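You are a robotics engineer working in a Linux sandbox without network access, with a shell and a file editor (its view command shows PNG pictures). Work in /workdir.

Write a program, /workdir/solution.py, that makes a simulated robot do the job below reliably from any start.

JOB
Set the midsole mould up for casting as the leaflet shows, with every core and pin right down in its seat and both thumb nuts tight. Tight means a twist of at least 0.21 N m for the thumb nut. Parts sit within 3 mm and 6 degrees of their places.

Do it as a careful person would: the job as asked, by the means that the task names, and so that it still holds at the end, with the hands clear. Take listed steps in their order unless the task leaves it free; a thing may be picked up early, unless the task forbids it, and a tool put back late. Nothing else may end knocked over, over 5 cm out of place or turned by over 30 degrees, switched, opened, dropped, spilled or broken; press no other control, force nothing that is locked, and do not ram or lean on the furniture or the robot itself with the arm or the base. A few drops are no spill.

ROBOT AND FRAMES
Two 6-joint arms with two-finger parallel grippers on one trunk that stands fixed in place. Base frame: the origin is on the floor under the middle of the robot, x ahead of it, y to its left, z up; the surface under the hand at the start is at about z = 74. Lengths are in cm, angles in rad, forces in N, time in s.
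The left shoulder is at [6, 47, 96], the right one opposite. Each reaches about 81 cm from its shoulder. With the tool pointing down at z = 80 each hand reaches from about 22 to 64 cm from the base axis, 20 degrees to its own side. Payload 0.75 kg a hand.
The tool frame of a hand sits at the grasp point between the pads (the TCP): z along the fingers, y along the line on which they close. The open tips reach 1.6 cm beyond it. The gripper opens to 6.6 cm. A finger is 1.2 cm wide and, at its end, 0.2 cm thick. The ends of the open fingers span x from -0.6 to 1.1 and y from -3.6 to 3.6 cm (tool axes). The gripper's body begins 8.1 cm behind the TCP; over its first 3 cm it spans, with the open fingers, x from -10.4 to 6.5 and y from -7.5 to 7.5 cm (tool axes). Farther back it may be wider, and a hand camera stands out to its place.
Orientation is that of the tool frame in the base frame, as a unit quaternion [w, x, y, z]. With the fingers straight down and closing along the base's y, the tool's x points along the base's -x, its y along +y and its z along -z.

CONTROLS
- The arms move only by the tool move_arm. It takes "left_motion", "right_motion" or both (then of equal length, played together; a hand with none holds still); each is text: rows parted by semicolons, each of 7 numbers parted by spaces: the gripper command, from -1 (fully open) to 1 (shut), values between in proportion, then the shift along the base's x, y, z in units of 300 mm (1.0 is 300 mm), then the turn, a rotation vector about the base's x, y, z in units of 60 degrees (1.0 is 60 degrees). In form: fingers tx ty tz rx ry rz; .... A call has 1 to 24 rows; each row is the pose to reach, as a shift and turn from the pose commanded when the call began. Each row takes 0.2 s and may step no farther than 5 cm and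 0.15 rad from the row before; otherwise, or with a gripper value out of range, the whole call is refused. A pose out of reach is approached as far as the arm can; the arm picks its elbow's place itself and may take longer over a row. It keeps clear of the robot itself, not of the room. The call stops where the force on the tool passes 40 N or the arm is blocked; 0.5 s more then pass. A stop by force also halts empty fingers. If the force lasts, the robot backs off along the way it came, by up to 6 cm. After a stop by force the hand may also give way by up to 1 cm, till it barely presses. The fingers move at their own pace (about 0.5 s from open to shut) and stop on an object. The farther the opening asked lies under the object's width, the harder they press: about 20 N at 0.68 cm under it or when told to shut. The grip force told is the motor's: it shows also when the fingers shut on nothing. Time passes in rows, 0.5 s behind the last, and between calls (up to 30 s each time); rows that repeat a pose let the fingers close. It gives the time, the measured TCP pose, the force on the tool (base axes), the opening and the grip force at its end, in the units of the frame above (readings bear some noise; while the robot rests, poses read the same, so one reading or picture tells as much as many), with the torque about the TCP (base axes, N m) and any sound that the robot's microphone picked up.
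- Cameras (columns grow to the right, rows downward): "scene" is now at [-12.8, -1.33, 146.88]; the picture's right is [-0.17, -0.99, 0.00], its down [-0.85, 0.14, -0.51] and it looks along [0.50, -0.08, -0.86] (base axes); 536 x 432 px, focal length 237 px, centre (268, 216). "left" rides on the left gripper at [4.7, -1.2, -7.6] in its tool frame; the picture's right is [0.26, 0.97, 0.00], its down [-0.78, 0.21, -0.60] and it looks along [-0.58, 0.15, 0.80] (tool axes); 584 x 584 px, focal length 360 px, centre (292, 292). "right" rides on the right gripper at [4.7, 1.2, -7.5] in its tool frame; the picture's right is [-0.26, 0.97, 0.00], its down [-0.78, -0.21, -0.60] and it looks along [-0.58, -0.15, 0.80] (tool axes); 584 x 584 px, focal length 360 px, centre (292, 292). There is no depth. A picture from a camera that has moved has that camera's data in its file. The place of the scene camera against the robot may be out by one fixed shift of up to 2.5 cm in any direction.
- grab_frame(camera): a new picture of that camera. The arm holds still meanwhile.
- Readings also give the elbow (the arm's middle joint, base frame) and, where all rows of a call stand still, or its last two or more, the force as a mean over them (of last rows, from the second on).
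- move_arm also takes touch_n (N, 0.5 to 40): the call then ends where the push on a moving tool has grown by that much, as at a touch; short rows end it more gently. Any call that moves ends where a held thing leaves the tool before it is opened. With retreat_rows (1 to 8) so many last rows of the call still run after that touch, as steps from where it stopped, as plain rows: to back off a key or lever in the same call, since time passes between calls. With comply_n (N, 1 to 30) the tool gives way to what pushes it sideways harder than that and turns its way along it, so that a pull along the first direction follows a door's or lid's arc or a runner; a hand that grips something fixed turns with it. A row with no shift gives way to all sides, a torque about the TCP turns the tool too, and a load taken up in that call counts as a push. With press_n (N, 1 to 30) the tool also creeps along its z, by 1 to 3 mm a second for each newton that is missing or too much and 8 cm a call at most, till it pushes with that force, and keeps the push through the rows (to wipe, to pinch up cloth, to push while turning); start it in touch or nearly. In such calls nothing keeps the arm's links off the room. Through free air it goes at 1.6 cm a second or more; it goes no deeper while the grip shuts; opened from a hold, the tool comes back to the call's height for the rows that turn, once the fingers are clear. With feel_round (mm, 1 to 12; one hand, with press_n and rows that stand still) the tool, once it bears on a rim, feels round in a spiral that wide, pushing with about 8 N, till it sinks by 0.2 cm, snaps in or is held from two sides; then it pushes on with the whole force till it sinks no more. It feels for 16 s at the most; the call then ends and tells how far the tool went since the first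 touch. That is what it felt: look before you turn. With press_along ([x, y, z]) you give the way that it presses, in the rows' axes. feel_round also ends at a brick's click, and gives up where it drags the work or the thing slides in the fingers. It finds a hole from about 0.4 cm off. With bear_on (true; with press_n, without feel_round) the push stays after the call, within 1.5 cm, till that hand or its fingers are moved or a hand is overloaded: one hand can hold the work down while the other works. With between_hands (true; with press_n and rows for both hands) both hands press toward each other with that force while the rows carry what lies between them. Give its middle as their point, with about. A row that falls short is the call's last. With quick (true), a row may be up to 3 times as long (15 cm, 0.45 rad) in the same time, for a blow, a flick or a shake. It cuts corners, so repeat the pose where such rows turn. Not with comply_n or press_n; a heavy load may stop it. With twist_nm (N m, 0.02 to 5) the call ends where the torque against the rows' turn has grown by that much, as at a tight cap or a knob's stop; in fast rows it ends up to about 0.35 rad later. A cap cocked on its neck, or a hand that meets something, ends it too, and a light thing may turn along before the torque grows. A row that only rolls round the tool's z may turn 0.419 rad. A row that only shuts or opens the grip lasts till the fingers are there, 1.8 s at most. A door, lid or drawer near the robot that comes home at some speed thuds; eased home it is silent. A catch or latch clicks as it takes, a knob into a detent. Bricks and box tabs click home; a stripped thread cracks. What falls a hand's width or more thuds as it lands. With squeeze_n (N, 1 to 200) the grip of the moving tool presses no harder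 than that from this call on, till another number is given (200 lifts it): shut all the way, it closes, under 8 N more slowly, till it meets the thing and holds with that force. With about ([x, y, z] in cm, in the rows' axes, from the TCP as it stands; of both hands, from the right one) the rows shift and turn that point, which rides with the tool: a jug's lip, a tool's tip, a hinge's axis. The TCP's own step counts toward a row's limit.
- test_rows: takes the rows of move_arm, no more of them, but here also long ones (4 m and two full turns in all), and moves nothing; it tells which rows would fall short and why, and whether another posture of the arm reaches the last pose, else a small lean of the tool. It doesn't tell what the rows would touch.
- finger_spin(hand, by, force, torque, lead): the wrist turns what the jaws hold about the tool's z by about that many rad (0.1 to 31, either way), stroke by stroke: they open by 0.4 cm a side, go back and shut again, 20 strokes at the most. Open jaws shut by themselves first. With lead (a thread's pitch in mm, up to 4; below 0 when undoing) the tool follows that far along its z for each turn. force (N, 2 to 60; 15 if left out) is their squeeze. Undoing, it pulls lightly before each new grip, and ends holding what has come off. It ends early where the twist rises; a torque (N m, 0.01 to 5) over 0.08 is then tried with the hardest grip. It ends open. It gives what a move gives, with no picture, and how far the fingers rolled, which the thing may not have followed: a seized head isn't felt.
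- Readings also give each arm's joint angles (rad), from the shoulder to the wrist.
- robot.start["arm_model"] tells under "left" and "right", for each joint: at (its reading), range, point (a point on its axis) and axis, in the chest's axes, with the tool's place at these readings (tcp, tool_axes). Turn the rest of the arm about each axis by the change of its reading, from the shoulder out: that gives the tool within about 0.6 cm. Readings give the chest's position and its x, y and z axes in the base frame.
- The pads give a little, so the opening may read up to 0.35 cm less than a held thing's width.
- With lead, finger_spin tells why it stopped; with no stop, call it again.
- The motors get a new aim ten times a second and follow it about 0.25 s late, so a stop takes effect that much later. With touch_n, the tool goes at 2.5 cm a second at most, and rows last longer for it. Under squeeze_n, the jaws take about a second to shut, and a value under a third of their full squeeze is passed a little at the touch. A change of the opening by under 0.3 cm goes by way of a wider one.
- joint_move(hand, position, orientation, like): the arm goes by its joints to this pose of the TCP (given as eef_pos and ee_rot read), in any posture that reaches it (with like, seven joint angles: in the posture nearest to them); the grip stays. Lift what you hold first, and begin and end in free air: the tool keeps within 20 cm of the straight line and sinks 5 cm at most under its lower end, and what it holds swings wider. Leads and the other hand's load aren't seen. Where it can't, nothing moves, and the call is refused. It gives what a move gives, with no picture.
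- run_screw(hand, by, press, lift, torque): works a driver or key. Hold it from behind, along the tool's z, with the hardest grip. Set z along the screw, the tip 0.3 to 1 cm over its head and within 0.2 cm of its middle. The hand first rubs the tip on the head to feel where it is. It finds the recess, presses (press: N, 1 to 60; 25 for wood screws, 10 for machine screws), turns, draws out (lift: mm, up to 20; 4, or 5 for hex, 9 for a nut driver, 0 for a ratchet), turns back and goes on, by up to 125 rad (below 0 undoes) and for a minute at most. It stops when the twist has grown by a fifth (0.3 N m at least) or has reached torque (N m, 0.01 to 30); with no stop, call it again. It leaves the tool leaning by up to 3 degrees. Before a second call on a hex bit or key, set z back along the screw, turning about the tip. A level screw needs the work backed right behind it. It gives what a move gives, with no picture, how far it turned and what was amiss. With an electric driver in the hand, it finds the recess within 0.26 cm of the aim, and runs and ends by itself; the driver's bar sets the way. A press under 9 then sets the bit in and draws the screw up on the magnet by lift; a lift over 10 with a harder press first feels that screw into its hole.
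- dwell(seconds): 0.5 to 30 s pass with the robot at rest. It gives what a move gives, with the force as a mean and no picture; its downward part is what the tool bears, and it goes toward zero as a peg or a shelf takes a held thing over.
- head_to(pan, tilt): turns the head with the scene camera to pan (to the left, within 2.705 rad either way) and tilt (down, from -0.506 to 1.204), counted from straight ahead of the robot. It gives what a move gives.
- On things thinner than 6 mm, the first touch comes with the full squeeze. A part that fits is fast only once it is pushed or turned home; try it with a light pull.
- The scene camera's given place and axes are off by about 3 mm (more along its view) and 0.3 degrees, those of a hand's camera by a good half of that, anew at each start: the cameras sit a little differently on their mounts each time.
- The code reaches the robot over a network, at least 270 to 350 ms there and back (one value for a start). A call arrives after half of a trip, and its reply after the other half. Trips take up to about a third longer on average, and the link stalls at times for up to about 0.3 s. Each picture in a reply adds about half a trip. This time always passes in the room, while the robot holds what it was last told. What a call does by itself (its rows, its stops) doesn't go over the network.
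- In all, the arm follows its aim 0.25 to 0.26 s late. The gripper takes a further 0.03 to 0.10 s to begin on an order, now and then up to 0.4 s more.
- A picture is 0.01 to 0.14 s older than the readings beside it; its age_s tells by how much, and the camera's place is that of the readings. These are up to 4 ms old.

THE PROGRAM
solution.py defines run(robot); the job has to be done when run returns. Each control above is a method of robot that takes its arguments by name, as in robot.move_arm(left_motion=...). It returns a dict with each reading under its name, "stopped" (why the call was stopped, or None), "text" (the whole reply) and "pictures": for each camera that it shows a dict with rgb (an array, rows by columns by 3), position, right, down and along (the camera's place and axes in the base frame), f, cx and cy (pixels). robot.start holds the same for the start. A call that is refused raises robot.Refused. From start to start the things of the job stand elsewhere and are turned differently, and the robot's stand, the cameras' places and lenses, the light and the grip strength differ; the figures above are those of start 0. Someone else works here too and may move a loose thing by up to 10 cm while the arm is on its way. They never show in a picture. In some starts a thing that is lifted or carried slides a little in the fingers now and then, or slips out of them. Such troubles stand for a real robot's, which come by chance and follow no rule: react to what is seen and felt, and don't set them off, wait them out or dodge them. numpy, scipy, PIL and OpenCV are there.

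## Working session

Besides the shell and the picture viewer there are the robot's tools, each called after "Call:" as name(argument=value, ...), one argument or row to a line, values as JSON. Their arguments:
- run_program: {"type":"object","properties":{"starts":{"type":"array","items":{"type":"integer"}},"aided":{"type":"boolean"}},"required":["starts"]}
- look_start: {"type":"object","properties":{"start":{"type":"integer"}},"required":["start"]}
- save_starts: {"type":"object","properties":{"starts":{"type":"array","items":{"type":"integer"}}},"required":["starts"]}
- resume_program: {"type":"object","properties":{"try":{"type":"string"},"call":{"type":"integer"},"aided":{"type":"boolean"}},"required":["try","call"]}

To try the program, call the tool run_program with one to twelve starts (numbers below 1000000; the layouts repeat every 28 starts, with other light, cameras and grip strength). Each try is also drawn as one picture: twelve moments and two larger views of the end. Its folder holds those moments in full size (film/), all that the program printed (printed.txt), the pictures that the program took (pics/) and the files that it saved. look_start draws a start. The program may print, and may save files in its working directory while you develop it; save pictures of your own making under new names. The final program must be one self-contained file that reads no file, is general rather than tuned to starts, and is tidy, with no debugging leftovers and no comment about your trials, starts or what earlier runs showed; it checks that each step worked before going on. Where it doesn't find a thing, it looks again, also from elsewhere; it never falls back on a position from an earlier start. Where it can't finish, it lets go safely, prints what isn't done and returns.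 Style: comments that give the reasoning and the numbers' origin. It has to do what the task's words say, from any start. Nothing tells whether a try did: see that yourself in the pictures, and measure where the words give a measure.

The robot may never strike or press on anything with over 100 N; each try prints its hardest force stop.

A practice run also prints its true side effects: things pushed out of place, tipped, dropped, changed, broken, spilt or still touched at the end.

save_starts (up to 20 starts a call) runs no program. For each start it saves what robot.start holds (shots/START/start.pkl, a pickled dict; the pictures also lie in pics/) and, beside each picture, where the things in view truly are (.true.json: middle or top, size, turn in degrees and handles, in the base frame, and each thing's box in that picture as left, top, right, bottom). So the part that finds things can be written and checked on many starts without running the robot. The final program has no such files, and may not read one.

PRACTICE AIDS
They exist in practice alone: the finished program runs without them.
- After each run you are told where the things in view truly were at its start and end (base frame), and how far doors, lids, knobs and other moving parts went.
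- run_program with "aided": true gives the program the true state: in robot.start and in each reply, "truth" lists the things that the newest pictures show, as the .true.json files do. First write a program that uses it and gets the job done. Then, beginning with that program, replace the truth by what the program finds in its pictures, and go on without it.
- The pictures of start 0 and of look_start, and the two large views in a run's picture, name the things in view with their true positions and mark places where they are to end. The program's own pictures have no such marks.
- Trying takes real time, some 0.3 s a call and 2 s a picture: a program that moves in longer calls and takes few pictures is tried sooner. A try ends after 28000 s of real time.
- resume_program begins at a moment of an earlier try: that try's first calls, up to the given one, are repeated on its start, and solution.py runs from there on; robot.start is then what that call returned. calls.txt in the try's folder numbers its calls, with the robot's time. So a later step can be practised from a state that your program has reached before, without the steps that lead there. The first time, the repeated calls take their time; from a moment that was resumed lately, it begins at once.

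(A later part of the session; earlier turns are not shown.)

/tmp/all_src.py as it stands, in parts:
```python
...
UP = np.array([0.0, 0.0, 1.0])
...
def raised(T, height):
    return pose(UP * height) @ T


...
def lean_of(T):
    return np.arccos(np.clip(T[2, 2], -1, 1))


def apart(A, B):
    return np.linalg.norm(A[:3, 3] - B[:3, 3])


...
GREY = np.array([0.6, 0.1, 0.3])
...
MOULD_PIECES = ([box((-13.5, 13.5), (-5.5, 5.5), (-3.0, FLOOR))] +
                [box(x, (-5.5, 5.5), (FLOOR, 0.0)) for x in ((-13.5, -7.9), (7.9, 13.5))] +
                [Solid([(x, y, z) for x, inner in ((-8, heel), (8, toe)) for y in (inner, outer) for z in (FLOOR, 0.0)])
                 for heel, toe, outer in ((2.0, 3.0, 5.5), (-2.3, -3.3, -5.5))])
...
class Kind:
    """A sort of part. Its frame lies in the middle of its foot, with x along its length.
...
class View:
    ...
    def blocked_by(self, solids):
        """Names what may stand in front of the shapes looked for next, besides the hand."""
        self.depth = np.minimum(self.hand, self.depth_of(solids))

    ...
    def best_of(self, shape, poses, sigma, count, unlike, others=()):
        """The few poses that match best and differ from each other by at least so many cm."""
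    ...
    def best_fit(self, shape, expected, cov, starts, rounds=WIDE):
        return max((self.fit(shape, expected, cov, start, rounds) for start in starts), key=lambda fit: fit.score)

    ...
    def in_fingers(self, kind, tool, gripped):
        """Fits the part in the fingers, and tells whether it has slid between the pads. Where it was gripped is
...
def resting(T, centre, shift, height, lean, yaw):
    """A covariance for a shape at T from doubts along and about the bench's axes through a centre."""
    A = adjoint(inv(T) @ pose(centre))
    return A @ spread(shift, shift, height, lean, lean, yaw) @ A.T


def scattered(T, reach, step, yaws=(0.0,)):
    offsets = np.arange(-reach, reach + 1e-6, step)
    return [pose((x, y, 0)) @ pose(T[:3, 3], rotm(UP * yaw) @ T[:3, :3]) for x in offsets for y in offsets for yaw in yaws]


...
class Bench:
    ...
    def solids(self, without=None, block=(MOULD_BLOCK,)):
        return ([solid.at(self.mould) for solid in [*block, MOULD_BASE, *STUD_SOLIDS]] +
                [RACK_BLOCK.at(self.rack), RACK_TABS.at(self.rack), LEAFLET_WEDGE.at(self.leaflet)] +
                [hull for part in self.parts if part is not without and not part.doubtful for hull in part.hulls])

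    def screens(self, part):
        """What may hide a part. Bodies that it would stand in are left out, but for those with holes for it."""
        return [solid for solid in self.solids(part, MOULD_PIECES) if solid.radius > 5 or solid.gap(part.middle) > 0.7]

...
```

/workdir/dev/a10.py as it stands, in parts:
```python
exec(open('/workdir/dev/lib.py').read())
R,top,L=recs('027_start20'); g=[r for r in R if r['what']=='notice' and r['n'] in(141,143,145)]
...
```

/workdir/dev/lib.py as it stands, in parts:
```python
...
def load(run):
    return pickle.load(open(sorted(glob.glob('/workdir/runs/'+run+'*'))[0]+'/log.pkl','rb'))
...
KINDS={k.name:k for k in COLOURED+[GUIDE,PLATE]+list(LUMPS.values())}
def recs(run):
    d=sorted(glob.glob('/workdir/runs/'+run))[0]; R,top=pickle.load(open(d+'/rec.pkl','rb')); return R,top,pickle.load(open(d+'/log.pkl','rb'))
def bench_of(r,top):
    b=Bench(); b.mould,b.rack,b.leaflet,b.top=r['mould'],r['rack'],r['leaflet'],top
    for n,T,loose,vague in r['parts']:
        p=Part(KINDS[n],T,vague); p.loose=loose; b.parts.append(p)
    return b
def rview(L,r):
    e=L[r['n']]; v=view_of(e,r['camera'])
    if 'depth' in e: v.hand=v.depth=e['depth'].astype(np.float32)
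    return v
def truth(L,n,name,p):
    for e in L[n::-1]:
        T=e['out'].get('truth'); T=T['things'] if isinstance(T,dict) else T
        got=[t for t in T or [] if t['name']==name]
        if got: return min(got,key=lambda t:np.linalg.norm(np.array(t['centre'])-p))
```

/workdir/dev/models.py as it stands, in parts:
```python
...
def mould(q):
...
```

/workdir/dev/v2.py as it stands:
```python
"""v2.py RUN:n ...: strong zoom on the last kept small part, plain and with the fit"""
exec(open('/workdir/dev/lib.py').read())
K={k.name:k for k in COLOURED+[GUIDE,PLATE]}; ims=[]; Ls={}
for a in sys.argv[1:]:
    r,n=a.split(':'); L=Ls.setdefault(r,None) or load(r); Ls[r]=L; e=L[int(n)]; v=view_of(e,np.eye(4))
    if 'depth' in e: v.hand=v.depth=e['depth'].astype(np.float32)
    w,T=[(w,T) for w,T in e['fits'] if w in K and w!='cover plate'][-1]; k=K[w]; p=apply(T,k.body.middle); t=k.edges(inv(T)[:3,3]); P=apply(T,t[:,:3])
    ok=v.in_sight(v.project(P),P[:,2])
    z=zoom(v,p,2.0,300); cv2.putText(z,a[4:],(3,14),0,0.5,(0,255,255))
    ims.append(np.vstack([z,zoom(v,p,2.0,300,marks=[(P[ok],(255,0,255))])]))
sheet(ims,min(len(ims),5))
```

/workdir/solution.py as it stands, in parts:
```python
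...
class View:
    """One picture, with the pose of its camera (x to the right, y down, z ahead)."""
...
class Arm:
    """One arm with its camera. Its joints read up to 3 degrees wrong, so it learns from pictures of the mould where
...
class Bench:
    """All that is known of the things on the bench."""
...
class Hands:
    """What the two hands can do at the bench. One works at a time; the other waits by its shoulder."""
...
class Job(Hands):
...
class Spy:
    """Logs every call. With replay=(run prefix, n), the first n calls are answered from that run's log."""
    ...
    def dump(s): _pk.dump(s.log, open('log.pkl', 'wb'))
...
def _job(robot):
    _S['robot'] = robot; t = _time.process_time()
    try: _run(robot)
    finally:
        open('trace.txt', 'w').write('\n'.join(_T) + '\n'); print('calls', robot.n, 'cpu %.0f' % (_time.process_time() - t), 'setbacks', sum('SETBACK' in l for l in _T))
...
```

View /workdir/view/a.png

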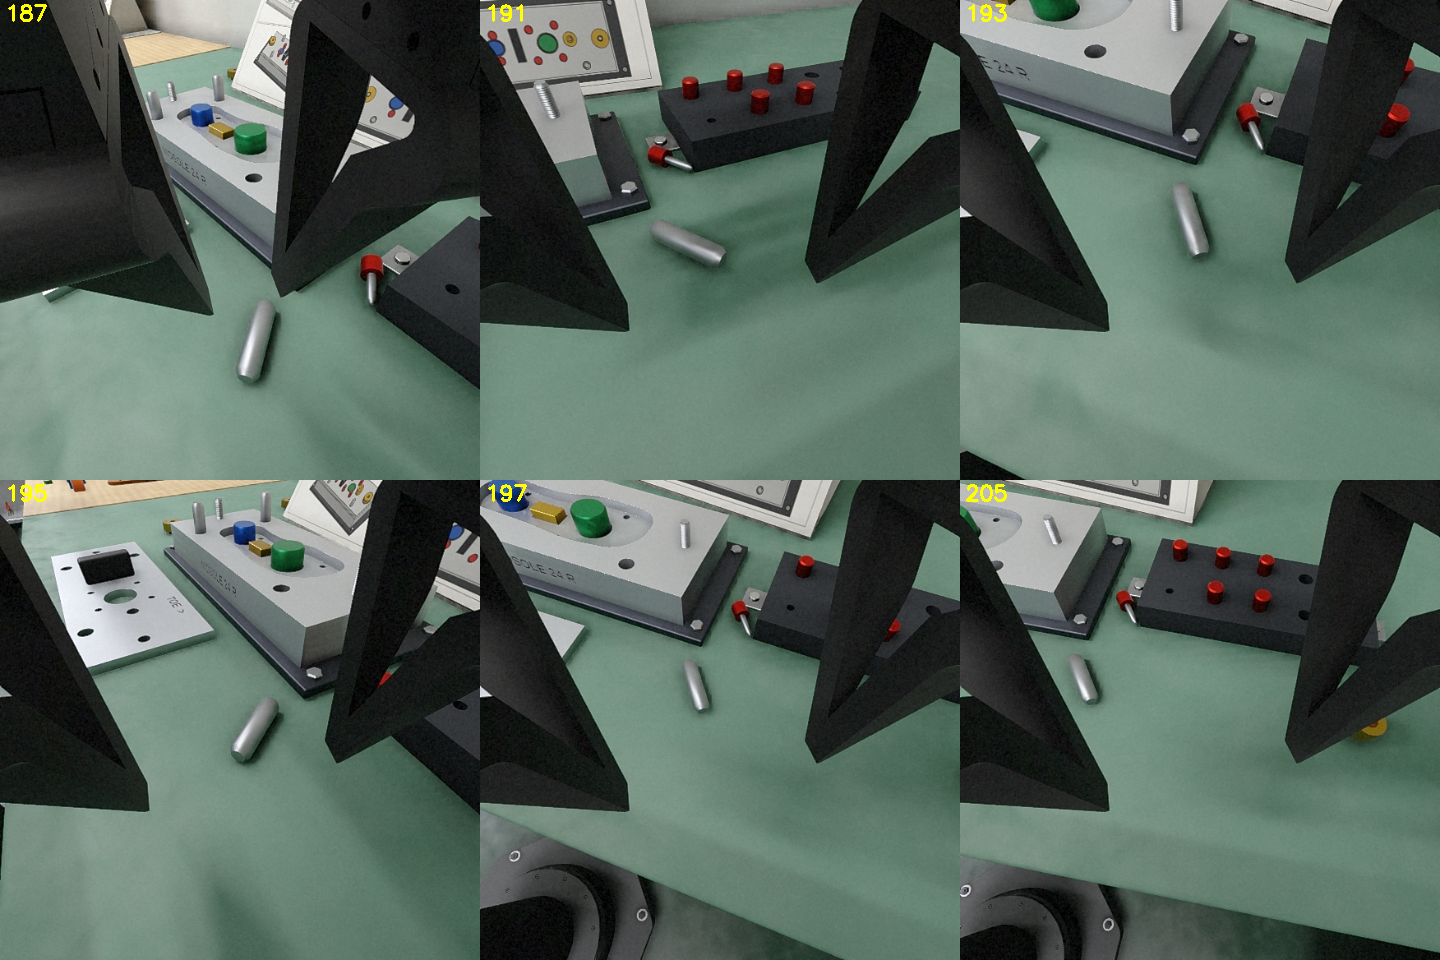

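```bash
cd /workdir; sed -n 598,720p runs/028_start20/trace.txt | grep -v "learn\|something" | cut -c1-170
```

```text
 702  1652    circle [2.7 0.  2.7] goal z 76.56 F [-0.3 -2.5  1.2] w 1.15 TRUE [41.1, -7.5, 78.2] y13 t0
 703  1656    circle [2.1 0.9 2.8] goal z 76.54 F [-0.4 -1.8 -2.2] w 1.15 TRUE [41.1, -7.5, 78.2] y13 t0
 704  1660    circle [3.2 0.  3.2] goal z 76.52 F [ 2.  -8.6 -2.1] w 1.15 TRUE [41.1, -7.5, 78.2] y13 t0
 705  1665    circle [2.5 1.2 2.9] goal z 76.52 F [-2.2  6.2  5. ] w 1.15 TRUE [41.1, -7.5, 78.2] y13 t0
 705  1665   sink core pin False 9
 707     0    load 0.41/25  vs grip [ 0.3 -0.5  0.3] lean 2.0 yaw -22.8 TRUE [41.1, -11.5, 81.0] y36 t16
 709     0    load 0.49/28 SLID vs grip [-5.  -1.7  7.7] lean 11.5 yaw -22.4 TRUE [41.3, -11.6, 81.8] y35 t14
 711     0    load 0.66/36 SLID vs grip [-0.6 -0.5  0.5] lean 3.5 yaw -21.6 TRUE [40.5, -11.4, 81.8] y36 t4
 713     0    load 0.72/39  vs grip [ 0.1 -0.1  0. ] lean 0.5 yaw -21.3 TRUE [40.9, -11.5, 81.7] y36 t4
 718  1684    settle [-1.5 -1.7  3.6] -> [ 0.7  1.1 -2.4] 4 F [-1.   5.4  0.7]
 718  1684   mouth at 78.62 floor 76.47 give [ 0.24 -0.33  1.  ] reach 151
 719  1686    push [-0.2 -2.1  3. ] goal z 78.37 F [0.9 0.  1.6] w 1.15 TRUE [41.1, -7.5, 78.2] y13 t0
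 720  1690    circle [-0.2 -2.1  3.6] goal z 78.32 F [-1.2  0.7  1.8] w 1.15 TRUE [41.1, -7.5, 78.2] y13 t0
 721  1694    circle [ 0.1 -0.3  1.4] goal z 78.32 F [ 0.3 -1.4 -3. ] w 1.15 TRUE [41.1, -7.5, 78.2] y13 t0
 722  1696    push [-1.1 -3.8  4.4] goal z 78.00 F [-1.5  3.2  3.9] w 1.15 TRUE [41.1, -7.5, 78.2] y13 t0
 723  1700    circle [ 1.  -2.5  4.6] goal z 78.14 F [-1.2  3.9  2. ] w 1.15 TRUE [41.1, -7.5, 78.2] y13 t0
 724  1705    circle [-0.4 -2.1  3.1] goal z 78.14 F [ 2.3 -5.5 -2.5] w 1.15 TRUE [41.1, -7.5, 78.2] y13 t0
 725  1709    circle [-0.1 -0.8  3.3] goal z 78.14 F [ 2.  -5.5 -3.2] w 1.15 TRUE [41.1, -7.5, 78.2] y13 t0
 726  1714    circle [ 1.3 -2.3  3.7] goal z 78.14 F [-2.9  6.   2.7] w 1.15 TRUE [41.1, -7.5, 78.2] y13 t0
 726  1714   sink core pin False 8
 728     0    load 0.87/47 SLID vs grip [ 2.  -0.2 -3.2] lean 1.1 yaw -19.5 TRUE [40.8, -11.6, 81.6] y37 t3
 730  1720    settle [-1.3  4.1 -4.1] -> [-0.4 -0.1 -0.5] 1 F [-3.1  8.   2.4]
 730  1720   mouth at 78.60 floor 76.45 give [ 0.24 -0.3   1.  ] reach 151
 731  1722    push [ 0.6 -1.7  1.5] goal z 78.35 F [-2.1  7.6  3.3] w 1.15 TRUE [41.1, -7.5, 78.2] y13 t0
 732  1726    circle [ 0.4 -2.4  3.1] goal z 78.20 F [ 0.6 -3.1  0.5] w 1.15 TRUE [41.1, -7.5, 78.2] y13 t0
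 733  1730    circle [ 0.3 -3.2  5.4] goal z 78.20 F [ 0.1  0.1 -2.4] w 1.15 TRUE [40.9, -11.7, 80.6] y38 t3
 734  1735    circle [ 0.3 -2.2  3.3] goal z 78.20 F [ 2.7 -7.9 -2.4] w 1.15 TRUE [41.1, -7.5, 78.2] y13 t0
 735  1740    circle [-0.5 -2.   3.4] goal z 78.20 F [-3.   7.5  3.4] w 1.15 TRUE [41.1, -7.5, 78.2] y13 t0
 735  1740   sink core pin False 5
 737     0    load 0.77/42  vs grip [-0. -0. -0.] lean 2.1 yaw -19.4 TRUE [40.8, -11.5, 81.2] y37 t3
 739     0    load 0.85/47  vs grip [ 0.   0.1 -0.1] lean 0.2 yaw -19.4 TRUE [40.9, -11.3, 81.3] y38 t1
 742  1749    settle [ 1.2 -0.5 -0. ] -> [-0.2  0.2 -0.7] 2 F [-1.   2.1  1.2]
 742  1749   mouth at 78.61 floor 76.46 give [ 0.25 -0.3   1.  ] reach 152
 743  1751    push [0.9 0.7 1.6] goal z 78.36 F [ 0.3 -0.9  3.1] w 1.15 TRUE [41.1, -7.5, 78.2] y13 t0
 744  1755    circle [ 0.7 -1.   2.9] goal z 78.22 F [-1.   2.1  0.4] w 1.15 TRUE [41.1, -7.5, 78.2] y13 t0
 745  1760    circle [0.7 1.1 3.6] goal z 78.22 F [-1.   2.  -1.8] w 1.15 TRUE [41.1, -7.5, 78.2] y13 t0
 746  1764    circle [-0.3  0.2  2.8] goal z 78.22 F [ 2.9 -8.2 -2.5] w 1.15 TRUE [41.1, -7.5, 78.2] y13 t0
 747  1768    circle [ 0.8 -1.3  3.1] goal z 78.19 F [-1.9  7.4  4.2] w 1.15 TRUE [41.1, -7.5, 78.2] y13 t0
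 747  1768   sink core pin False 5
 749     0    load 0.81/44  vs grip [ 0.   0.1 -0.1] lean 2.9 yaw -19.2 TRUE [40.9, -11.6, 81.0] y38 t3
 751     0    load 0.90/48  vs grip [-0.1  0.1 -0.2] lean 0.6 yaw -19.2 TRUE [41.0, -11.5, 81.7] y38 t1
 753  1776    settle [1.2 2.3 0.9] -> [-0.4 -0.5  2.4] 1 F [-2.1  8.4  1.7]
 753  1776   mouth at 78.60 floor 76.45 give [ 0.24 -0.29  1.  ] reach 151
 754  1779    push [ 0.9 -0.3  1.7] goal z 78.35 F [0.2 0.2 2.9] w 1.15 TRUE [41.1, -7.5, 78.2] y13 t0
 755  1783    circle [ 1.6 -1.   3. ] goal z 78.22 F [ 0.2 -3.9  1.8] w 1.15 TRUE [41.1, -7.5, 78.2] y13 t0
 756  1787    circle [-0.7 -2.1  2.7] goal z 78.22 F [ 0.6 -0.3 -2.4] w 1.15 TRUE [41.1, -7.5, 78.2] y13 t0
 757  1792    circle [ 1.1  0.6 -1.4] goal z 78.19 F [ 2.7 -7.1 -3.7] w 1.15 TRUE [41.1, -7.5, 78.2] y13 t0
 758  1793    push [ 1.1  0.3 -0.6] goal z 77.59 F [-2.5  8.   2.9] w 1.15 TRUE [41.1, -7.5, 78.2] y13 t0
 759  1795    push [1.7 0.3 0.3] goal z 77.09 F [-2.   7.3  2.7] w 1.15 TRUE [41.1, -7.5, 78.2] y13 t0
 760  1797    push [ 1.9 -0.3  1.9] goal z 76.67 F [-2.4  7.   3.7] w 1.15 TRUE [41.2, -11.5, 78.7] y38 t8
 761  1799    push [ 2.9 -1.3  4.8] goal z 76.40 F [0.1 0.6 5.3] w 1.15 TRUE [41.2, -11.6, 78.7] y39 t8
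 762  1804    circle [ 2.7 -1.4  3.1] goal z 76.55 F [0.3 2.  4.3] w 1.15 TRUE [41.2, -11.6, 78.7] y39 t11
 763  1808    circle [ 2.6 -1.6  4.6] goal z 76.55 F [-1.   3.6 -2.3] w 1.15 TRUE [41.2, -11.7, 78.8] y39 t9
 764  1812    circle [ 2.2 -0.6  3. ] goal z 76.55 F [  3.7 -10.   -4.6] w 1.15 TRUE [41.2, -11.5, 78.7] y39 t9
 765  1817    circle [1.5 0.  3. ] goal z 76.55 F [-1.9  6.7  3.8] w 1.15 TRUE [41.2, -11.5, 78.7] y39 t15
 765  1817   sink core pin False 12
 766  1819 SETBACK in insert : the core pin doesn't go in
 766  1819  recover
 767  1822  lay
 770     0    load 0.72/38 SLID vs grip [-4.7 -1.   5.4] lean 79.4 yaw -27.7 TRUE [36.6, 22.9, 77.1] y56 t79
 772     0    load 0.80/41 SLID vs grip [ 0.2 -0.3 -0.8] lean 88.5 yaw 2.1 TRUE [36.7, 23.0, 76.6] y61 t90
 774     0    load 0.79/40  vs grip [ 0.1 -0.1 -0.1] lean 90.0 yaw 60.4 TRUE [36.7, 23.0, 76.5] y61 t91
 775  1840    push [ 1.6 -1.1  2.8] goal z 74.28 F [-3.4  2.2  5.8] w 1.15 TRUE [36.8, 22.9, 74.7] y61 t91
 777  1844 TAKE core pin left cost 6.2 tilt-0.52 az-0.53 st0.0 | tilt1.05 az-0.40 st0.8 tip [0. 0. 3.] 
 779     0    measure core pin True 0.60/43 moved [ 0.1  0.5 -0. ] at [36.2 25.8 74.6] yaw -55.1+-5.7 TRUE [36.7, 22.9, 74.6] y60 t90
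 781     0    measure core pin True 0.59/42 moved [ 0.2  0.3 -0. ] at [36.2 25.8 74.6] yaw -61.9+-5.7 TRUE [36.7, 22.9, 74.6] y60 t90
 783  1854    settle [ 1.2 -1.9  1. ] -> [-0.5 -0.1  0.8] 1 F [ 5.5 -4.2 -4.1]
 784  1855    shut 1.15 30.2
 786     0    load 0.60/33  vs grip [ 0.  -0.6  0.1] lean 90.1 yaw 69.5 TRUE [36.6, 23.1, 76.7] y58 t89
 786     0  insert at [ 4.7 -2.3 -1.3]
 789     0    load 0.83/47  vs grip [ 0.3 -0.5 -0.1] lean 0.4 yaw -22.7 TRUE [41.3, -11.7, 81.8] y33 t1
 794  1876    settle [-0.7  3.6 -4.2] -> [-1.1  1.4 -2.9] 4 F [ 3.8 -8.2 -4.2]
 794  1876   mouth at 78.63 floor 76.48 give [ 0.24 -0.27  1.  ] reach 150
 795  1878    push [0.8 0.5 1.8] goal z 78.38 F [-1.2  6.   2.1] w 1.15 TRUE [41.1, -7.5, 78.2] y13 t0
 796  1882    circle [ 1.9 -0.8  3.4] goal z 78.26 F [-1.8  2.7  0.9] w 1.15 TRUE [41.1, -7.5, 78.2] y13 t0
 797  1887    circle [ 2.  -0.5  3.5] goal z 78.26 F [ 0.6 -0.3 -3. ] w 1.15 TRUE [41.1, -7.5, 78.2] y13 t0
 798  1891    circle [1.6 0.7 1.2] goal z 78.26 F [ 2.8 -7.5 -3.3] w 1.15 TRUE [41.1, -7.5, 78.2] y13 t0
 799  1893    push [ 1.2 -0.3  1.8] goal z 77.93 F [-2.   7.4  3.2] w 1.15 TRUE [41.1, -7.5, 78.2] y13 t0
 800  1895    push [ 1.3 -0.   2.5] goal z 77.66 F [ 1.1 -0.1  2.4] w 1.15 TRUE [41.1, -7.5, 78.2] y13 t0
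 801  1896    push [ 1.5 -0.2  2.4] goal z 77.46 F [1.4 1.2 2. ] w 1.15 TRUE [41.1, -7.5, 78.2] y13 t0
 802  1898    push [ 1.7 -0.2  2. ] goal z 77.25 F [0.4 2.2 2.5] w 1.15 TRUE [41.1, -7.5, 78.2] y13 t0
 803  1900    push [ 2.1 -0.3  3.5] goal z 77.00 F [-0.1  0.3  3.2] w 1.15 TRUE [41.1, -7.5, 78.2] y13 t0
 804  1904    circle [ 1.8 -1.2  3.2] goal z 77.05 F [ 1.4 -1.9  0.5] w 1.15 TRUE [41.1, -11.5, 79.2] y36 t10
 805  1909    circle [ 0.  -1.1  4.1] goal z 77.05 F [-1.   2.2 -2.3] w 1.15 TRUE [41.1, -7.5, 78.2] y13 t0
 806  1913    circle [ 0.4 -0.6  2.4] goal z 77.05 F [  4.  -10.6  -5.7] w 1.15 TRUE [41.1, -7.5, 78.2] y13 t0
 807  1918    circle [ 0.1 -1.   2.5] goal z 76.99 F [-2.3  5.5  2.6] w 1.15 TRUE [41.1, -11.5, 79.1] y37 t15
 807  1918   sink core pin False 13
 809     0    load 0.80/43  vs grip [-0.6 -0.  -0.2] lean 5.7 yaw -19.8 TRUE [41.1, -11.5, 81.4] y37 t12
 811     0    load 0.90/48 SLID vs grip [-1.5  0.2  1.5] lean 4.6 yaw -20.0 TRUE [41.2, -11.5, 81.7] y36 t7
 813     0    load 0.87/46  vs grip [-0.   0.  -0.1] lean 0.2 yaw -19.9 TRUE [41.1, -11.5, 81.4] y36 t2
 814  1927    settle [0.4 0.6 1.2] -> [0.4 0.6 1.2] 0 F [-2.9  7.7  2.2]
 814  1927   mouth at 78.60 floor 76.45 give [ 0.24 -0.3   1.  ] reach 152
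 815  1930    push [ 0.9 -0.4  0.8] goal z 78.35 F [ 1.  -0.4  2.5] w 1.15 TRUE [41.1, -7.5, 78.2] y13 t0
 816  1932    push [ 0.5  0.1 -0.1] goal z 77.98 F [0.3 1.9 2.3] w 1.15 TRUE [41.1, -7.5, 78.2] y13 t0
 817  1934    push [ 0.7 -0.8 -0.2] goal z 77.52 F [-3.2  8.8  2.3] w 1.15 TRUE [41.1, -7.5, 78.2] y13 t0
 818  1935    push [ 1.6 -1.3 -0.9] goal z 77.05 F [-0.7 -0.2  1.9] w 1.15 TRUE [41.3, -11.7, 78.7] y37 t2
 819  1937    push [ 1.5 -1.4  1. ] goal z 76.51 F [ 1.2 -1.7  2.7] w 1.15 TRUE [41.2, -11.7, 78.4] y37 t2
 820  1939    push [ 2.4 -2.1  2.3] goal z 76.16 F [0.2 0.5 4.2] w 1.15 TRUE [41.2, -11.7, 78.2] y38 t1
 820  1939   sink core pin True 6
 820  1939  inserted
 823     0    height core pin -0.6 0.96/34 yaw 71.9 TRUE [41.2, -11.7, 78.2] y38 t0
 823     0 TAKE sprue bush right cost 0.8 tilt0.17 az-1.24 st0.2 | tilt0.17 az-0.01 st0.1 tip [0.1 0.  1.3] 
 827     0    measure sprue bush True 0.86/70 moved [-0.3  0.  -0.2] at [ 42.  -48.8  74. ] yaw -72.3+-17.2 TRUE [41.7, -50.7, 75.1] y-112 t0
 830  1962    settle [-1.2  0.5 -0.7] -> [-0.3  0.2 -0. ] 2 F [ 4.3 -0.6 -2.8]
 831  1964    shut 2.06 30.0
 833     0    load 0.95/60  vs grip [0.1 0.  0.3] lean 1.0 yaw -72.7 TRUE [41.8, -50.4, 77.5] y-112 t2
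 833     0  insert at [6.6 0.3 0.1]
 836     0    load 0.94/60  vs grip [0.1 0.  0.4] lean 0.7 yaw -0.2 TRUE [43.7, -13.8, 80.6] y-40 t2
```

```bash
cd /workdir; sed -n 440,480p runs/028_start7/trace.txt | grep -v "learn" | cut -c1-170; echo; sed -n 632,730p runs/028_start8/trace.txt | grep -v "learn\|push" | cut -c1-170
```

```text
 487  1057    shut 2.71 32.6
 487  1057  wrench
 488  1059    turn w 2.71 T [ 0.54 -0.12  0.11] F [ 7.8 -8.  -1.6]  TRUE [48.5, 4.6, 79.3] y-37 t0
 489  1060    turn w 2.73 T [ 0.23 -0.21  0.55] F [ 7.  -8.  -4.4]  TRUE [48.5, 4.6, 79.3] y-53 t0
 490  1062    turn w 2.9 T [-0.05 -0.07  0.31] F [-6.4  5.7  2. ]  TRUE [48.5, 4.6, 79.3] y-56 t0
 493     0    height thumb nut None 0.13/12 yaw -0.6 TRUE [48.5, 4.6, 79.3] y-56 t0
 493     0  views of [48.4  3.4 79.6] (13, [(0.9, 0.5), (0.9, -0.5), (0.6, 0.0)])
 495     0    height thumb nut -1.0 0.99/100 yaw 0.0 TRUE [48.5, 4.6, 79.3] y-56 t0
 495     0 TAKE thumb nut right cost 2.9 tilt0.70 az0.79 st0.9 | tilt0.70 az2.17 st0.5 tip [0.2 0.  1. ] 
 500     0    measure thumb nut True 1.00/95 moved [ 0.7  0.1 -0.4] at [41.9 12.  74. ] yaw 48.8+-17.2 TRUE [42.0, 13.4, 74.7] y-127 t0
 502     0    measure thumb nut True 1.00/100 moved [ 0.2  0.3 -0.1] at [41.9 12.  73.9] yaw 43.8+-17.2 TRUE [42.0, 13.4, 74.7] y-127 t0
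 504     0    measure thumb nut True 1.00/104 moved [-0.4  0.3 -0.1] at [41.9 12.1 73.9] yaw 46.7+-17.2 TRUE [42.0, 13.4, 74.7] y-127 t0
 509  1101    settle [-1.3  1.8  3.5] -> [ 2.5 -0.5  3.9] 3 F [-2.5 -4.6  0.4]
 511  1104 SETBACK in take : the fingers didn't close on the thumb nut
 511  1104  recover
 513  1108  views of [41.9 12.1 74.9] (14, [(0.7, -0.9), (0.3, 0.0), (0.7, 0.9)])
 521     0    make_out thumb nut [41.9 12.1 74.9] views [517, 519, 521]
 521     0  overview
 524     0    gone thumb nut [41.9 12.1 73.9]
 524     0    new something brass [42.2 12.4 74. ] yaw 0 lean 0 
 524     0  views of [54.8 -7.8 75.8] (21, [(0.4, 0.0)])
 526     0  views of [45.2 -1.4 79.6] (21, [(0.4, 0.0)])
 528     0  views of [ 54.8 -14.2  75.8] (21, [(0.4, 0.0)])
 530     0  views of [ 45.2 -17.4  79.6] (21, [(0.4, 0.0)])
 532     0  views of [ 54.8 -30.2  75. ] (21, [(0.4, 0.0)])
 534     0  views of [ 74. -27.  75.] (21, [(0.4, 0.0)])
 536     0  views of [67.6 17.8 75. ] (21, [(0.4, 0.0)])
 539     0  views of [ 54.8 -46.2  75. ] (21, [(0.4, 0.0)])
 542     0  views of [ 36.2 -37.1  75.5] (14, [(0.7, -0.9), (0.3, 0.0), (0.7, 0.9)])

 765  1756    turn w 2.69 T [0.53 0.05 0.02] F [-7.  -4.3  0.1]  TRUE [58.5, -18.6, 79.4] y10 t0
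 770  1766    settle [ 0.5  1.2 -5.3] -> [ 0.2 -0.2 -1.4] 3 F [-6.1 -3.4  0. ]
 771  1767    shut 2.69 30.5
 771  1767  wrench
 772  1769    turn w 2.69 T [0.15 0.4  0.02] F [10.7  5.8 -2.7]  TRUE [58.5, -18.6, 79.4] y-9 t0
 773  1771    turn w 2.69 T [0.29 0.21 0.01] F [ 5.6  2.3 -4. ]  TRUE [58.5, -18.6, 79.4] y-28 t0
 774  1773    turn w 2.69 T [ 0.33 -0.18  0.08] F [-6.5 -2.9  0. ]  TRUE [58.5, -18.6, 79.3] y-46 t0
 775  1775    turn w 2.72 T [0.28 0.02 0.39] F [-8.1 -4.8  1.2]  TRUE [58.5, -18.6, 79.3] y-60 t0
 776  1776    turn w 2.78 T [0.14 0.15 0.45] F [-4.9 -2.8 -4.5]  TRUE [58.5, -18.6, 79.3] y-62 t0
 777  1778    turn w 2.85 T [0.2  0.07 0.43] F [-14.1  -7.5   3.7]  TRUE [58.5, -18.6, 79.3] y-63 t0
 780     0    height thumb nut -0.1 0.95/93 yaw 63.1 TRUE [58.5, -18.6, 79.3] y-63 t0
 780     0 TAKE core pin right cost 7.3 tilt0.87 az1.57 st0.6 | tilt-0.70 az3.14 st0.3 tip [0. 0. 3.] RELAY [39. -0.]
 783     0    measure core pin True 0.87/30 moved [-0.5 -1.2 -0.1] at [ 61.3 -32.7  74.2] yaw 90.4+-17.2 TRUE [61.2, -32.2, 76.0] y-90 t0
 783     0    gone something red [ 53.6 -22.8  74.8]
 783     0    new something red [ 51.4 -21.2  74. ] yaw 0 lean 0 
 786  1804    settle [-0.9  3.7 -0.3] -> [-0.1  0.   0.1] 2 F [-9.8  0.6  2.1]
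 787  1805    shut 1.15 31.2
 788  1807 SETBACK in send : stopped in row 4 (right hand): the held thing left the tool; the commanded pose is now the measured one
 788  1807  recover
 790  1811  views of [ 51.4 -21.2  75. ] (17, [(0.8, 0.0)])
 793     0    gone core pin [ 61.3 -33.3  75.4]
 793     0    gone something red [ 60.1 -34.1  74. ]
 793     0    gone something red [ 51.4 -21.2  74. ]
 793     0    new something red [ 61.7 -32.7  76.4] yaw 0 lean 0 
 793     0  views of [ 61.7 -32.7  77.4] (17, [(0.8, 0.0)])
 795     0    gone something red [ 61.7 -32.7  76.4]
 795     0    new something red [ 54.9 -26.8  74. ] yaw 0 lean 0 
 795     0    new something red [ 61.4 -32.6  76.4] yaw 0 lean 0 
 795     0  views of [ 54.9 -26.8  75. ] (17, [(0.8, 0.0)])
 797     0    gone something red [ 54.9 -26.8  74. ]
 797     0    gone something red [ 61.4 -32.6  76.4]
 797     0    new something red [ 56.4 -27.6  74. ] yaw 0 lean 0 
 797     0    new something red [ 61.6 -32.5  76.4] yaw 0 lean 0 
 797     0  views of [ 56.4 -27.6  75. ] (14, [(0.7, -0.9), (0.3, 0.0), (0.7, 0.9)])
 803     0    make_out something red [ 56.4 -27.6  75. ] views [799, 801, 803]
 803     0    gone something red [ 56.4 -27.6  74. ]
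 803     0    new core pin [ 54.5 -28.   74. ] yaw -141 lean 7 TRUE [54.2, -27.4, 75.9] y57 t5
 803     0  views of [ 61.6 -32.5  77.4] (14, [(0.7, -0.9), (0.3, 0.0), (0.7, 0.9)])
 810     0    make_out something red [ 61.6 -32.5  77.4] views [806, 808, 810]
 810     0    gone something red [ 61.6 -32.5  76.4]
 810     0    new core pin [ 61.2 -32.5  74.2] yaw 76 lean 1 TRUE [61.1, -32.2, 76.0] y-129 t0
 810     0 TAKE core pin right cost 7.1 tilt1.05 az0.98 st1.2 | tilt-0.52 az3.14 st0.3 tip [0. 0. 3.] RELAY [39. -0.]
 813     0    measure core pin True 0.98/36 moved [-1.7 -1.  -0.1] at [ 56.7 -36.5  74.2] yaw 55.5+-17.2 TRUE [56.8, -36.0, 76.0] y-90 t0
 814  1886    settle [-0.7 -0.   0.3] -> [-0.7 -0.   0.3] 0 F [-3.4  1.   2.5]
 815  1888    shut 1.15 31.2
 817     0    load 0.89/49 SLID vs grip [-0.2  0.5  0.8] lean 2.6 yaw 54.8 TRUE [56.8, -36.2, 79.9] y-90 t1
 817     0  lay
 820     0    load 0.65/36  vs grip [-0.   0.2  0.1] lean 89.7 yaw -138.8 TRUE [37.3, -0.1, 75.8] y88 t88
 823  1910 TAKE core pin left cost 7.7 tilt-0.61 az3.14 st0.3 | tilt0.96 az-0.40 st0.9 tip [0. 0. 3.] 
 828     0    measure core pin True 0.80/59 moved [6.2 0.9 2. ] at [39.7 -0.  74.8] yaw 54.6+-5.7 TRUE [37.2, 0.1, 74.6] y90 t90
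 830     0    measure core pin True 0.61/46 moved [0.1 0.  0.4] at [39.7 -0.  74.9] yaw 51.0+-5.7 TRUE [37.2, 0.1, 74.6] y90 t90
 832  1937    settle [ 1.3  0.7 -0.3] -> [-0.3 -0.5 -0.5] 1 F [-1.6  3.6  1.3]
 833  1938    shut 1.15 30.9
 835     0    load 0.64/37  vs grip [ 0.8 -0.2  0.2] lean 89.8 yaw 102.2 TRUE [37.1, 0.1, 76.8] y90 t90
 835     0  insert at [-5.   1.8 -1.3]
 838     0    load 0.92/52  vs grip [ 0.9  0.1 -0.1] lean 1.7 yaw -21.7 TRUE [59.9, -1.7, 81.5] y-166 t1
 840     0    load 0.91/53  vs grip [ 0.9  0.  -0.2] lean 0.4 yaw -21.6 TRUE [59.9, -2.0, 81.3] y-166 t0
 841  1958    settle [-0.5 -0.1 -0.3] -> [-0.5 -0.1 -0.3] 0 F [-5.8  7.5  1.6]
 841  1958   mouth at 78.55 floor 76.40 give [ 0.24 -0.33  1.  ] reach 158
 848  1972   sink core pin True 7
 848  1972  inserted
 851     0    height core pin -0.1 0.95/33 yaw 69.4 TRUE [60.3, -2.0, 78.2] y-165 t0
 851     0 TAKE core pin right cost 5.3 tilt0.61 az-0.20 st0.3 | tilt0.61 az0.19 st0.5 tip [0.1 0.  2.8] 
 855     0    measure core pin True 0.92/34 moved [-0.5  0.3  0.2] at [ 61.2 -28.8  74.3] yaw -16.4+-17.2 TRUE [61.2, -28.4, 76.0] y-90 t0
 857     0    measure core pin True 0.91/37 moved [ 0.1 -0.1 -0. ] at [ 61.3 -28.8  74.3] yaw -19.9+-17.2 TRUE [61.2, -28.4, 76.0] y-90 t0
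 859     0    measure core pin True 0.92/35 moved [-0.3  0.3  0.2] at [ 61.2 -28.8  74.3] yaw -20.9+-17.2 TRUE [61.2, -28.4, 76.0] y-90 t0
 863  2005    settle [2.  1.8 1.4] -> [-2.1 -0.6  0.5] 3 F [ 7.5  2.7 -3.9]
 864  2007    shut 1.15 31.2
 866     0    load 0.87/39 SLID vs grip [-2.3  1.2  2.1] lean 2.4 yaw -21.9 TRUE [61.1, -28.3, 79.5] y-89 t3
 866     0  insert at [-5.  -1.9 -1.3]
```

```bash
cd /workdir; python3 dev/v2.py 028_start20:779 028_start21:760 028_start8:830 028_start27:316 028_start27:337 && cp view/a.png view/b.png; cat dev/st.py; sed -n 480,500p runs/028_start7/trace.txt | grep -v learn | cut -c1-150 | head -0
```

```text
"""st.py RUN [N..]: replays with the run's own program; pickles the job's state when call N is reached, and at every Missing/no-free-way -> /tmp/state/RUN_N.pkl"""
import sys,os,pickle,glob; os.makedirs('/tmp/state',exist_ok=True); os.chdir('/tmp')
RUN=sys.argv[1]; NS=set(map(int,sys.argv[2:]))
exec(compile(open(glob.glob('/workdir/runs/'+RUN)[0]+'/solution.py').read(),'sol','exec'))
class P(pickle.Pickler):
    def persistent_id(self,o):
        if isinstance(o,Kind): return ('kind',o.name)
        if isinstance(o,Spy): return ('robot','')
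        if callable(o) and getattr(o,'__name__','')=='edges': return ('edges',o.__self__.name)
def save(tag=''):
    n=_S['robot'].n; P(open('/tmp/state/%s_%d.pkl'%(RUN,n),'wb')).dump(_S['job']); print('saved',n,tag,flush=True)
_i=Job.__init__
def _i2(s,r): _i(s,r); _S['job']=s
Job.__init__=_i2
_s=Setback.__init__
def _s2(s,*a):
    _s(s,*a)
    if not NS: save(a)
Setback.__init__=_s2
_l=Arm.look
def _l2(s):
    v=_l(s)
    if _S['robot'].n in NS: save()
    return v
Arm.look=_l2
try: _job(Spy(None,(RUN,max(NS)+1 if NS else None)))
except EndOfLog: print('end of log')
```

View /workdir/view/b.png

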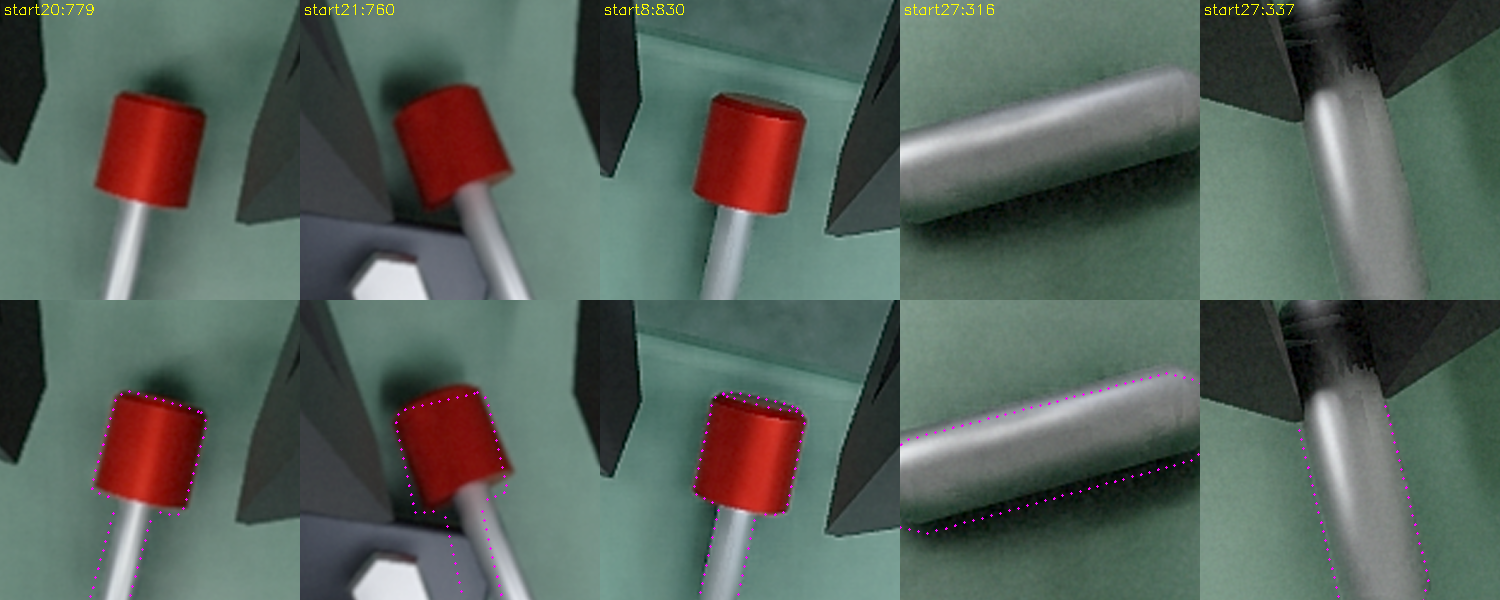

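```bash
cd /workdir; cat > dev/rec.py <<'EOF'
"""rec.py RUN: replays with the run's own program, records the state at each in_fingers / notice / measure / make_out / height_in -> runs/RUN/rec.pkl"""
import sys,os,pickle,glob; os.chdir('/tmp')
RUN=sys.argv[1]
exec(compile(open('/workdir/runs/'+RUN+'/solution.py').read(),'sol','exec'))
R=[]
_i=Job.__init__
def _i2(s,r): _i(s,r); _S['job']=s
Job.__init__=_i2
def snap(what,view,**k):
    j=_S['job']; b=j.bench; a=j.arm
    R.append(dict(what=what,n=getattr(view,'n',_S['robot'].n),camera=view.camera.copy(),hand=view.hand.astype(np.float16),mould=b.mould,rack=b.rack,leaflet=b.leaflet,
        parts=[(p.kind.name,p.T,p.loose,p.vague) for p in b.parts],**k))
_f=View.in_fingers
def _f2(s,kind,tool,gripped):
    o=_f(s,kind,tool,gripped); snap('load',s,kind=kind.name,tool=tool,gripped=gripped,first=_S.get('g0'),out=o[0].T,slid=o[1]); return o
View.in_fingers=_f2
_c=Arm.check_load
def _c2(s):
    if s.load is not None and _S.get('part') is not _S.get('move'): _S['part']=_S['move']; _S['g0']=s.gripped
    _c(s)
Arm.check_load=_c2
_t=Hands.take
def _t2(s,m): _S['move']=m; _t(s,m)
Hands.take=_t2
_n=Bench.notice
def _n2(s,v): snap('notice',v); _n(s,v)
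Bench.notice=_n2
_m=Bench.measure
def _m2(s,v,p,d,*a): snap('measure',v,index=s.parts.index(p),doubt=d,args=a,yaw_doubt=p.yaw_doubt); return _m(s,v,p,d,*a)
Bench.measure=_m2
_g=Bench.make_out
def _g2(s,V,p): snap('make_out',V[0],index=s.parts.index(p),views=[dict(n=v.n,camera=v.camera.copy(),hand=v.hand.astype(np.float16)) for v in V]); return _g(s,V,p)
Bench.make_out=_g2
_h=Job.height_in
def _h2(s,v,seat,*a): snap('height',v,kind=seat.kind.name,T=s.seen@s.bench.mould@seat.offset,part=seat.part.T,depth=seat.depth); return _h(s,v,seat,*a)
Job.height_in=_h2
try: _job(Spy(None,(RUN,None)))
except EndOfLog: print('end of log')
pickle.dump((R,_S['job'].bench.top),open('/workdir/runs/'+RUN+'/rec.pkl','wb'))
EOF
python3 - <<'EOF'
s=open('/workdir/dev/lib.py').read()
s=s.replace("""    if 'depth' in e: v.hand=v.depth=e['depth'].astype(np.float32)
    return v""","""    if 'hand' in r: v.hand=v.depth=r['hand'].astype(np.float32)
    elif 'depth' in e: v.hand=v.depth=e['depth'].astype(np.float32)
    return v""")
open('/workdir/dev/lib.py','w').write(s)
EOF
export OMP_NUM_THREADS=1; (for r in 7 27 20; do python3 dev/rec.py 028_start$r | tail -1; done > /tmp/r1.txt & for r in 21 8; do python3 dev/rec.py 028_start$r | tail -1; done > /tmp/r2.txt; wait); cat /tmp/r1.txt /tmp/r2.txt
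```

```text
calls 900 cpu 106 setbacks 1
calls 977 cpu 132 setbacks 3
calls 847 cpu 87 setbacks 1
calls 974 cpu 197 setbacks 10
calls 1009 cpu 100 setbacks 1
```

```bash
cd /workdir; cat > dev/b1.py <<'EOF'
exec(open('/workdir/dev/lib.py').read())
if not os.path.exists('/tmp/steel.pkl'):
  D=[]
  for run in ['028_start%d'%k for k in (7,27,20,21,8)]:
    R,top,L=recs(run)
    for r in R:
        name=r.get('kind') or (r['parts'][r['index']][0] if r['what']=='measure' else '')
        if name in('guide pin','core pin') and r['what'] in('load','measure','height'):
            e=L[r['n']]; p=r['out'][:3,3] if r['what']=='load' else r['T'][:3,3] if r['what']=='height' else r['parts'][r['index']][1][:3,3]
            D.append((run,name,r,{k:e[k] for k in('out','jpg')},top,truth(L,r['n'],name,p+UP*2)))
  pickle.dump(D,open('/tmp/steel.pkl','wb'))
D=pickle.load(open('/tmp/steel.pkl','rb'))
_e=Kind.edges
for mix in eval(sys.argv[1]):
    def e2(s,eye):
        t=_e(s,eye); m=(np.abs(t[:,9:12]-GREY).max(1)<1e-6); t[m,9:12]=mix; return t
    Kind.edges=e2; out={}
    for run,name,r,e,top,t in D:
        v=rview({r['n']:e},r); k=KINDS[name]; b=bench_of(r,top)
        if r['what']=='load':
            v.blocked_by([s for s in b.solids(None,MOULD_PIECES) if s.radius>5])
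            fit,slid=v.in_fingers(k,r['tool'],r['gripped']); tt=t['tilt'] if t['tilt']<150 else 180-t['tilt']
            err=np.degrees(lean_of(fit.T))-tt; key=('load',name,'lying' if tt>45 else 'tilted' if r['tool'][2,2]>-0.65 else '')
            out.setdefault(key,[]).append((fit.share,err if abs(err)<20 else 0,slid))
        elif r['what']=='measure':
            p=b.parts[r['index']]; p.yaw_doubt=r['yaw_doubt']; T=p.T; v.blocked_by(b.screens(p)); reach=r['args'][0]
            starts=[T]+v.best_of(k.edges,scattered(T,reach,reach/8),2.0,3,0.4)
            fit=v.best_fit(k.edges,T,r['doubt']+resting(T,p.middle,reach/2,0.04,0.005,p.yaw_doubt),starts)
            out.setdefault(('measure',name,'lying' if lean_of(T)>0.7 else ''),[]).append((fit.share,10*np.linalg.norm((fit.T-T)[:3,3]),fit.share<0.5))
        else:
            T=r['T']; p=min((q for q in b.parts if q.kind is k),key=lambda q:apart(q.T,r['part'])); v.blocked_by(b.screens(p))
            fit=v.best_fit(k.edges,T,resting(T,T[:3,3],0.05,0.5,0.01,0.1),[raised(T,h) for h in np.arange(0,r['depth']+0.1,0.3)])
            out.setdefault(('height',name,''),[]).append((fit.share,10*(fit.T[2,3]-T[2,3]),fit.share<0.72))
    print(mix)
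    for key,a in sorted(out.items()):
        a=np.array(a,float); print('  ',key,len(a),'share %.2f min %.2f err rms %.2f flag %d'%(a[:,0].mean(),a[:,0].min(),np.sqrt((a[:,1]**2).mean()),a[:,2].sum()),flush=True)
EOF
export OMP_NUM_THREADS=1; python3 dev/b1.py "[]"; (python3 dev/b1.py "[(0.6,0.1,0.3),(1.4,-0.8,0.2)]" > /tmp/o1.txt & python3 dev/b1.py "[(1.0,-0.4,0.2),(1.6,-1.3,0.2)]" > /tmp/o2.txt; wait); cat /tmp/o1.txt /tmp/o2.txt
```

```text
(0.6, 0.1, 0.3)
   ('height', 'core pin', '') 33 share 0.87 min 0.64 err rms 0.76 flag 5
   ('height', 'guide pin', '') 18 share 0.75 min 0.60 err rms 0.39 flag 5
   ('load', 'core pin', '') 56 share 0.84 min 0.51 err rms 0.97 flag 3
   ('load', 'core pin', 'lying') 13 share 0.69 min 0.52 err rms 5.15 flag 6
   ('load', 'core pin', 'tilted') 32 share 0.80 min 0.40 err rms 5.73 flag 10
   ('load', 'guide pin', '') 33 share 0.78 min 0.53 err rms 1.43 flag 4
   ('load', 'guide pin', 'lying') 4 share 0.86 min 0.61 err rms 2.24 flag 1
   ('load', 'guide pin', 'tilted') 3 share 0.78 min 0.73 err rms 0.36 flag 0
   ('measure', 'core pin', '') 48 share 0.88 min 0.56 err rms 0.57 flag 0
   ('measure', 'core pin', 'lying') 19 share 0.54 min 0.42 err rms 2.01 flag 10
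   ('measure', 'guide pin', '') 26 share 0.87 min 0.32 err rms 1.43 flag 1
   ('measure', 'guide pin', 'lying') 3 share 0.66 min 0.50 err rms 3.50 flag 0
(1.4, -0.8, 0.2)
   ('height', 'core pin', '') 33 share 0.88 min 0.64 err rms 0.76 flag 4
   ('height', 'guide pin', '') 18 share 0.75 min 0.66 err rms 0.39 flag 6
   ('load', 'core pin', '') 56 share 0.82 min 0.51 err rms 0.95 flag 4
   ('load', 'core pin', 'lying') 13 share 0.66 min 0.47 err rms 5.32 flag 7
   ('load', 'core pin', 'tilted') 32 share 0.78 min 0.36 err rms 6.35 flag 10
   ('load', 'guide pin', '') 33 share 0.79 min 0.62 err rms 1.45 flag 3
   ('load', 'guide pin', 'lying') 4 share 0.91 min 0.85 err rms 2.28 flag 1
   ('load', 'guide pin', 'tilted') 3 share 0.79 min 0.69 err rms 0.36 flag 0
   ('measure', 'core pin', '') 48 share 0.88 min 0.58 err rms 0.57 flag 0
   ('measure', 'core pin', 'lying') 19 share 0.55 min 0.40 err rms 1.99 flag 10
   ('measure', 'guide pin', '') 26 share 0.86 min 0.32 err rms 1.46 flag 1
   ('measure', 'guide pin', 'lying') 3 share 0.65 min 0.46 err rms 2.26 flag 1
(1.0, -0.4, 0.2)
   ('height', 'core pin', '') 33 share 0.87 min 0.64 err rms 0.77 flag 4
   ('height', 'guide pin', '') 18 share 0.74 min 0.62 err rms 0.39 flag 6
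   ('load', 'core pin', '') 56 share 0.82 min 0.51 err rms 0.95 flag 4
   ('load', 'core pin', 'lying') 13 share 0.67 min 0.47 err rms 4.89 flag 7
   ('load', 'core pin', 'tilted') 32 share 0.79 min 0.35 err rms 6.03 flag 10
   ('load', 'guide pin', '') 33 share 0.78 min 0.61 err rms 1.42 flag 3
   ('load', 'guide pin', 'lying') 4 share 0.88 min 0.72 err rms 2.27 flag 1
   ('load', 'guide pin', 'tilted') 3 share 0.78 min 0.70 err rms 0.36 flag 0
   ('measure', 'core pin', '') 48 share 0.88 min 0.56 err rms 0.57 flag 0
   ('measure', 'core pin', 'lying') 19 share 0.54 min 0.40 err rms 2.04 flag 11
   ('measure', 'guide pin', '') 26 share 0.86 min 0.29 err rms 1.18 flag 1
   ('measure', 'guide pin', 'lying') 3 share 0.63 min 0.46 err rms 3.83 flag 2
(1.6, -1.3, 0.2)
   ('height', 'core pin', '') 33 share 0.87 min 0.64 err rms 0.76 flag 4
   ('height', 'guide pin', '') 18 share 0.70 min 0.61 err rms 0.40 flag 10
   ('load', 'core pin', '') 56 share 0.78 min 0.51 err rms 1.06 flag 5
   ('load', 'core pin', 'lying') 13 share 0.61 min 0.36 err rms 5.09 flag 6
   ('load', 'core pin', 'tilted') 32 share 0.75 min 0.29 err rms 7.08 flag 7
   ('load', 'guide pin', '') 33 share 0.72 min 0.54 err rms 1.48 flag 3
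   ('load', 'guide pin', 'lying') 4 share 0.83 min 0.80 err rms 2.19 flag 1
   ('load', 'guide pin', 'tilted') 3 share 0.71 min 0.66 err rms 0.38 flag 0
   ('measure', 'core pin', '') 48 share 0.88 min 0.56 err rms 0.57 flag 0
   ('measure', 'core pin', 'lying') 19 share 0.56 min 0.40 err rms 2.01 flag 11
   ('measure', 'guide pin', '') 26 share 0.73 min 0.28 err rms 1.60 flag 1
   ('measure', 'guide pin', 'lying') 3 share 0.54 min 0.45 err rms 2.45 flag 2
```

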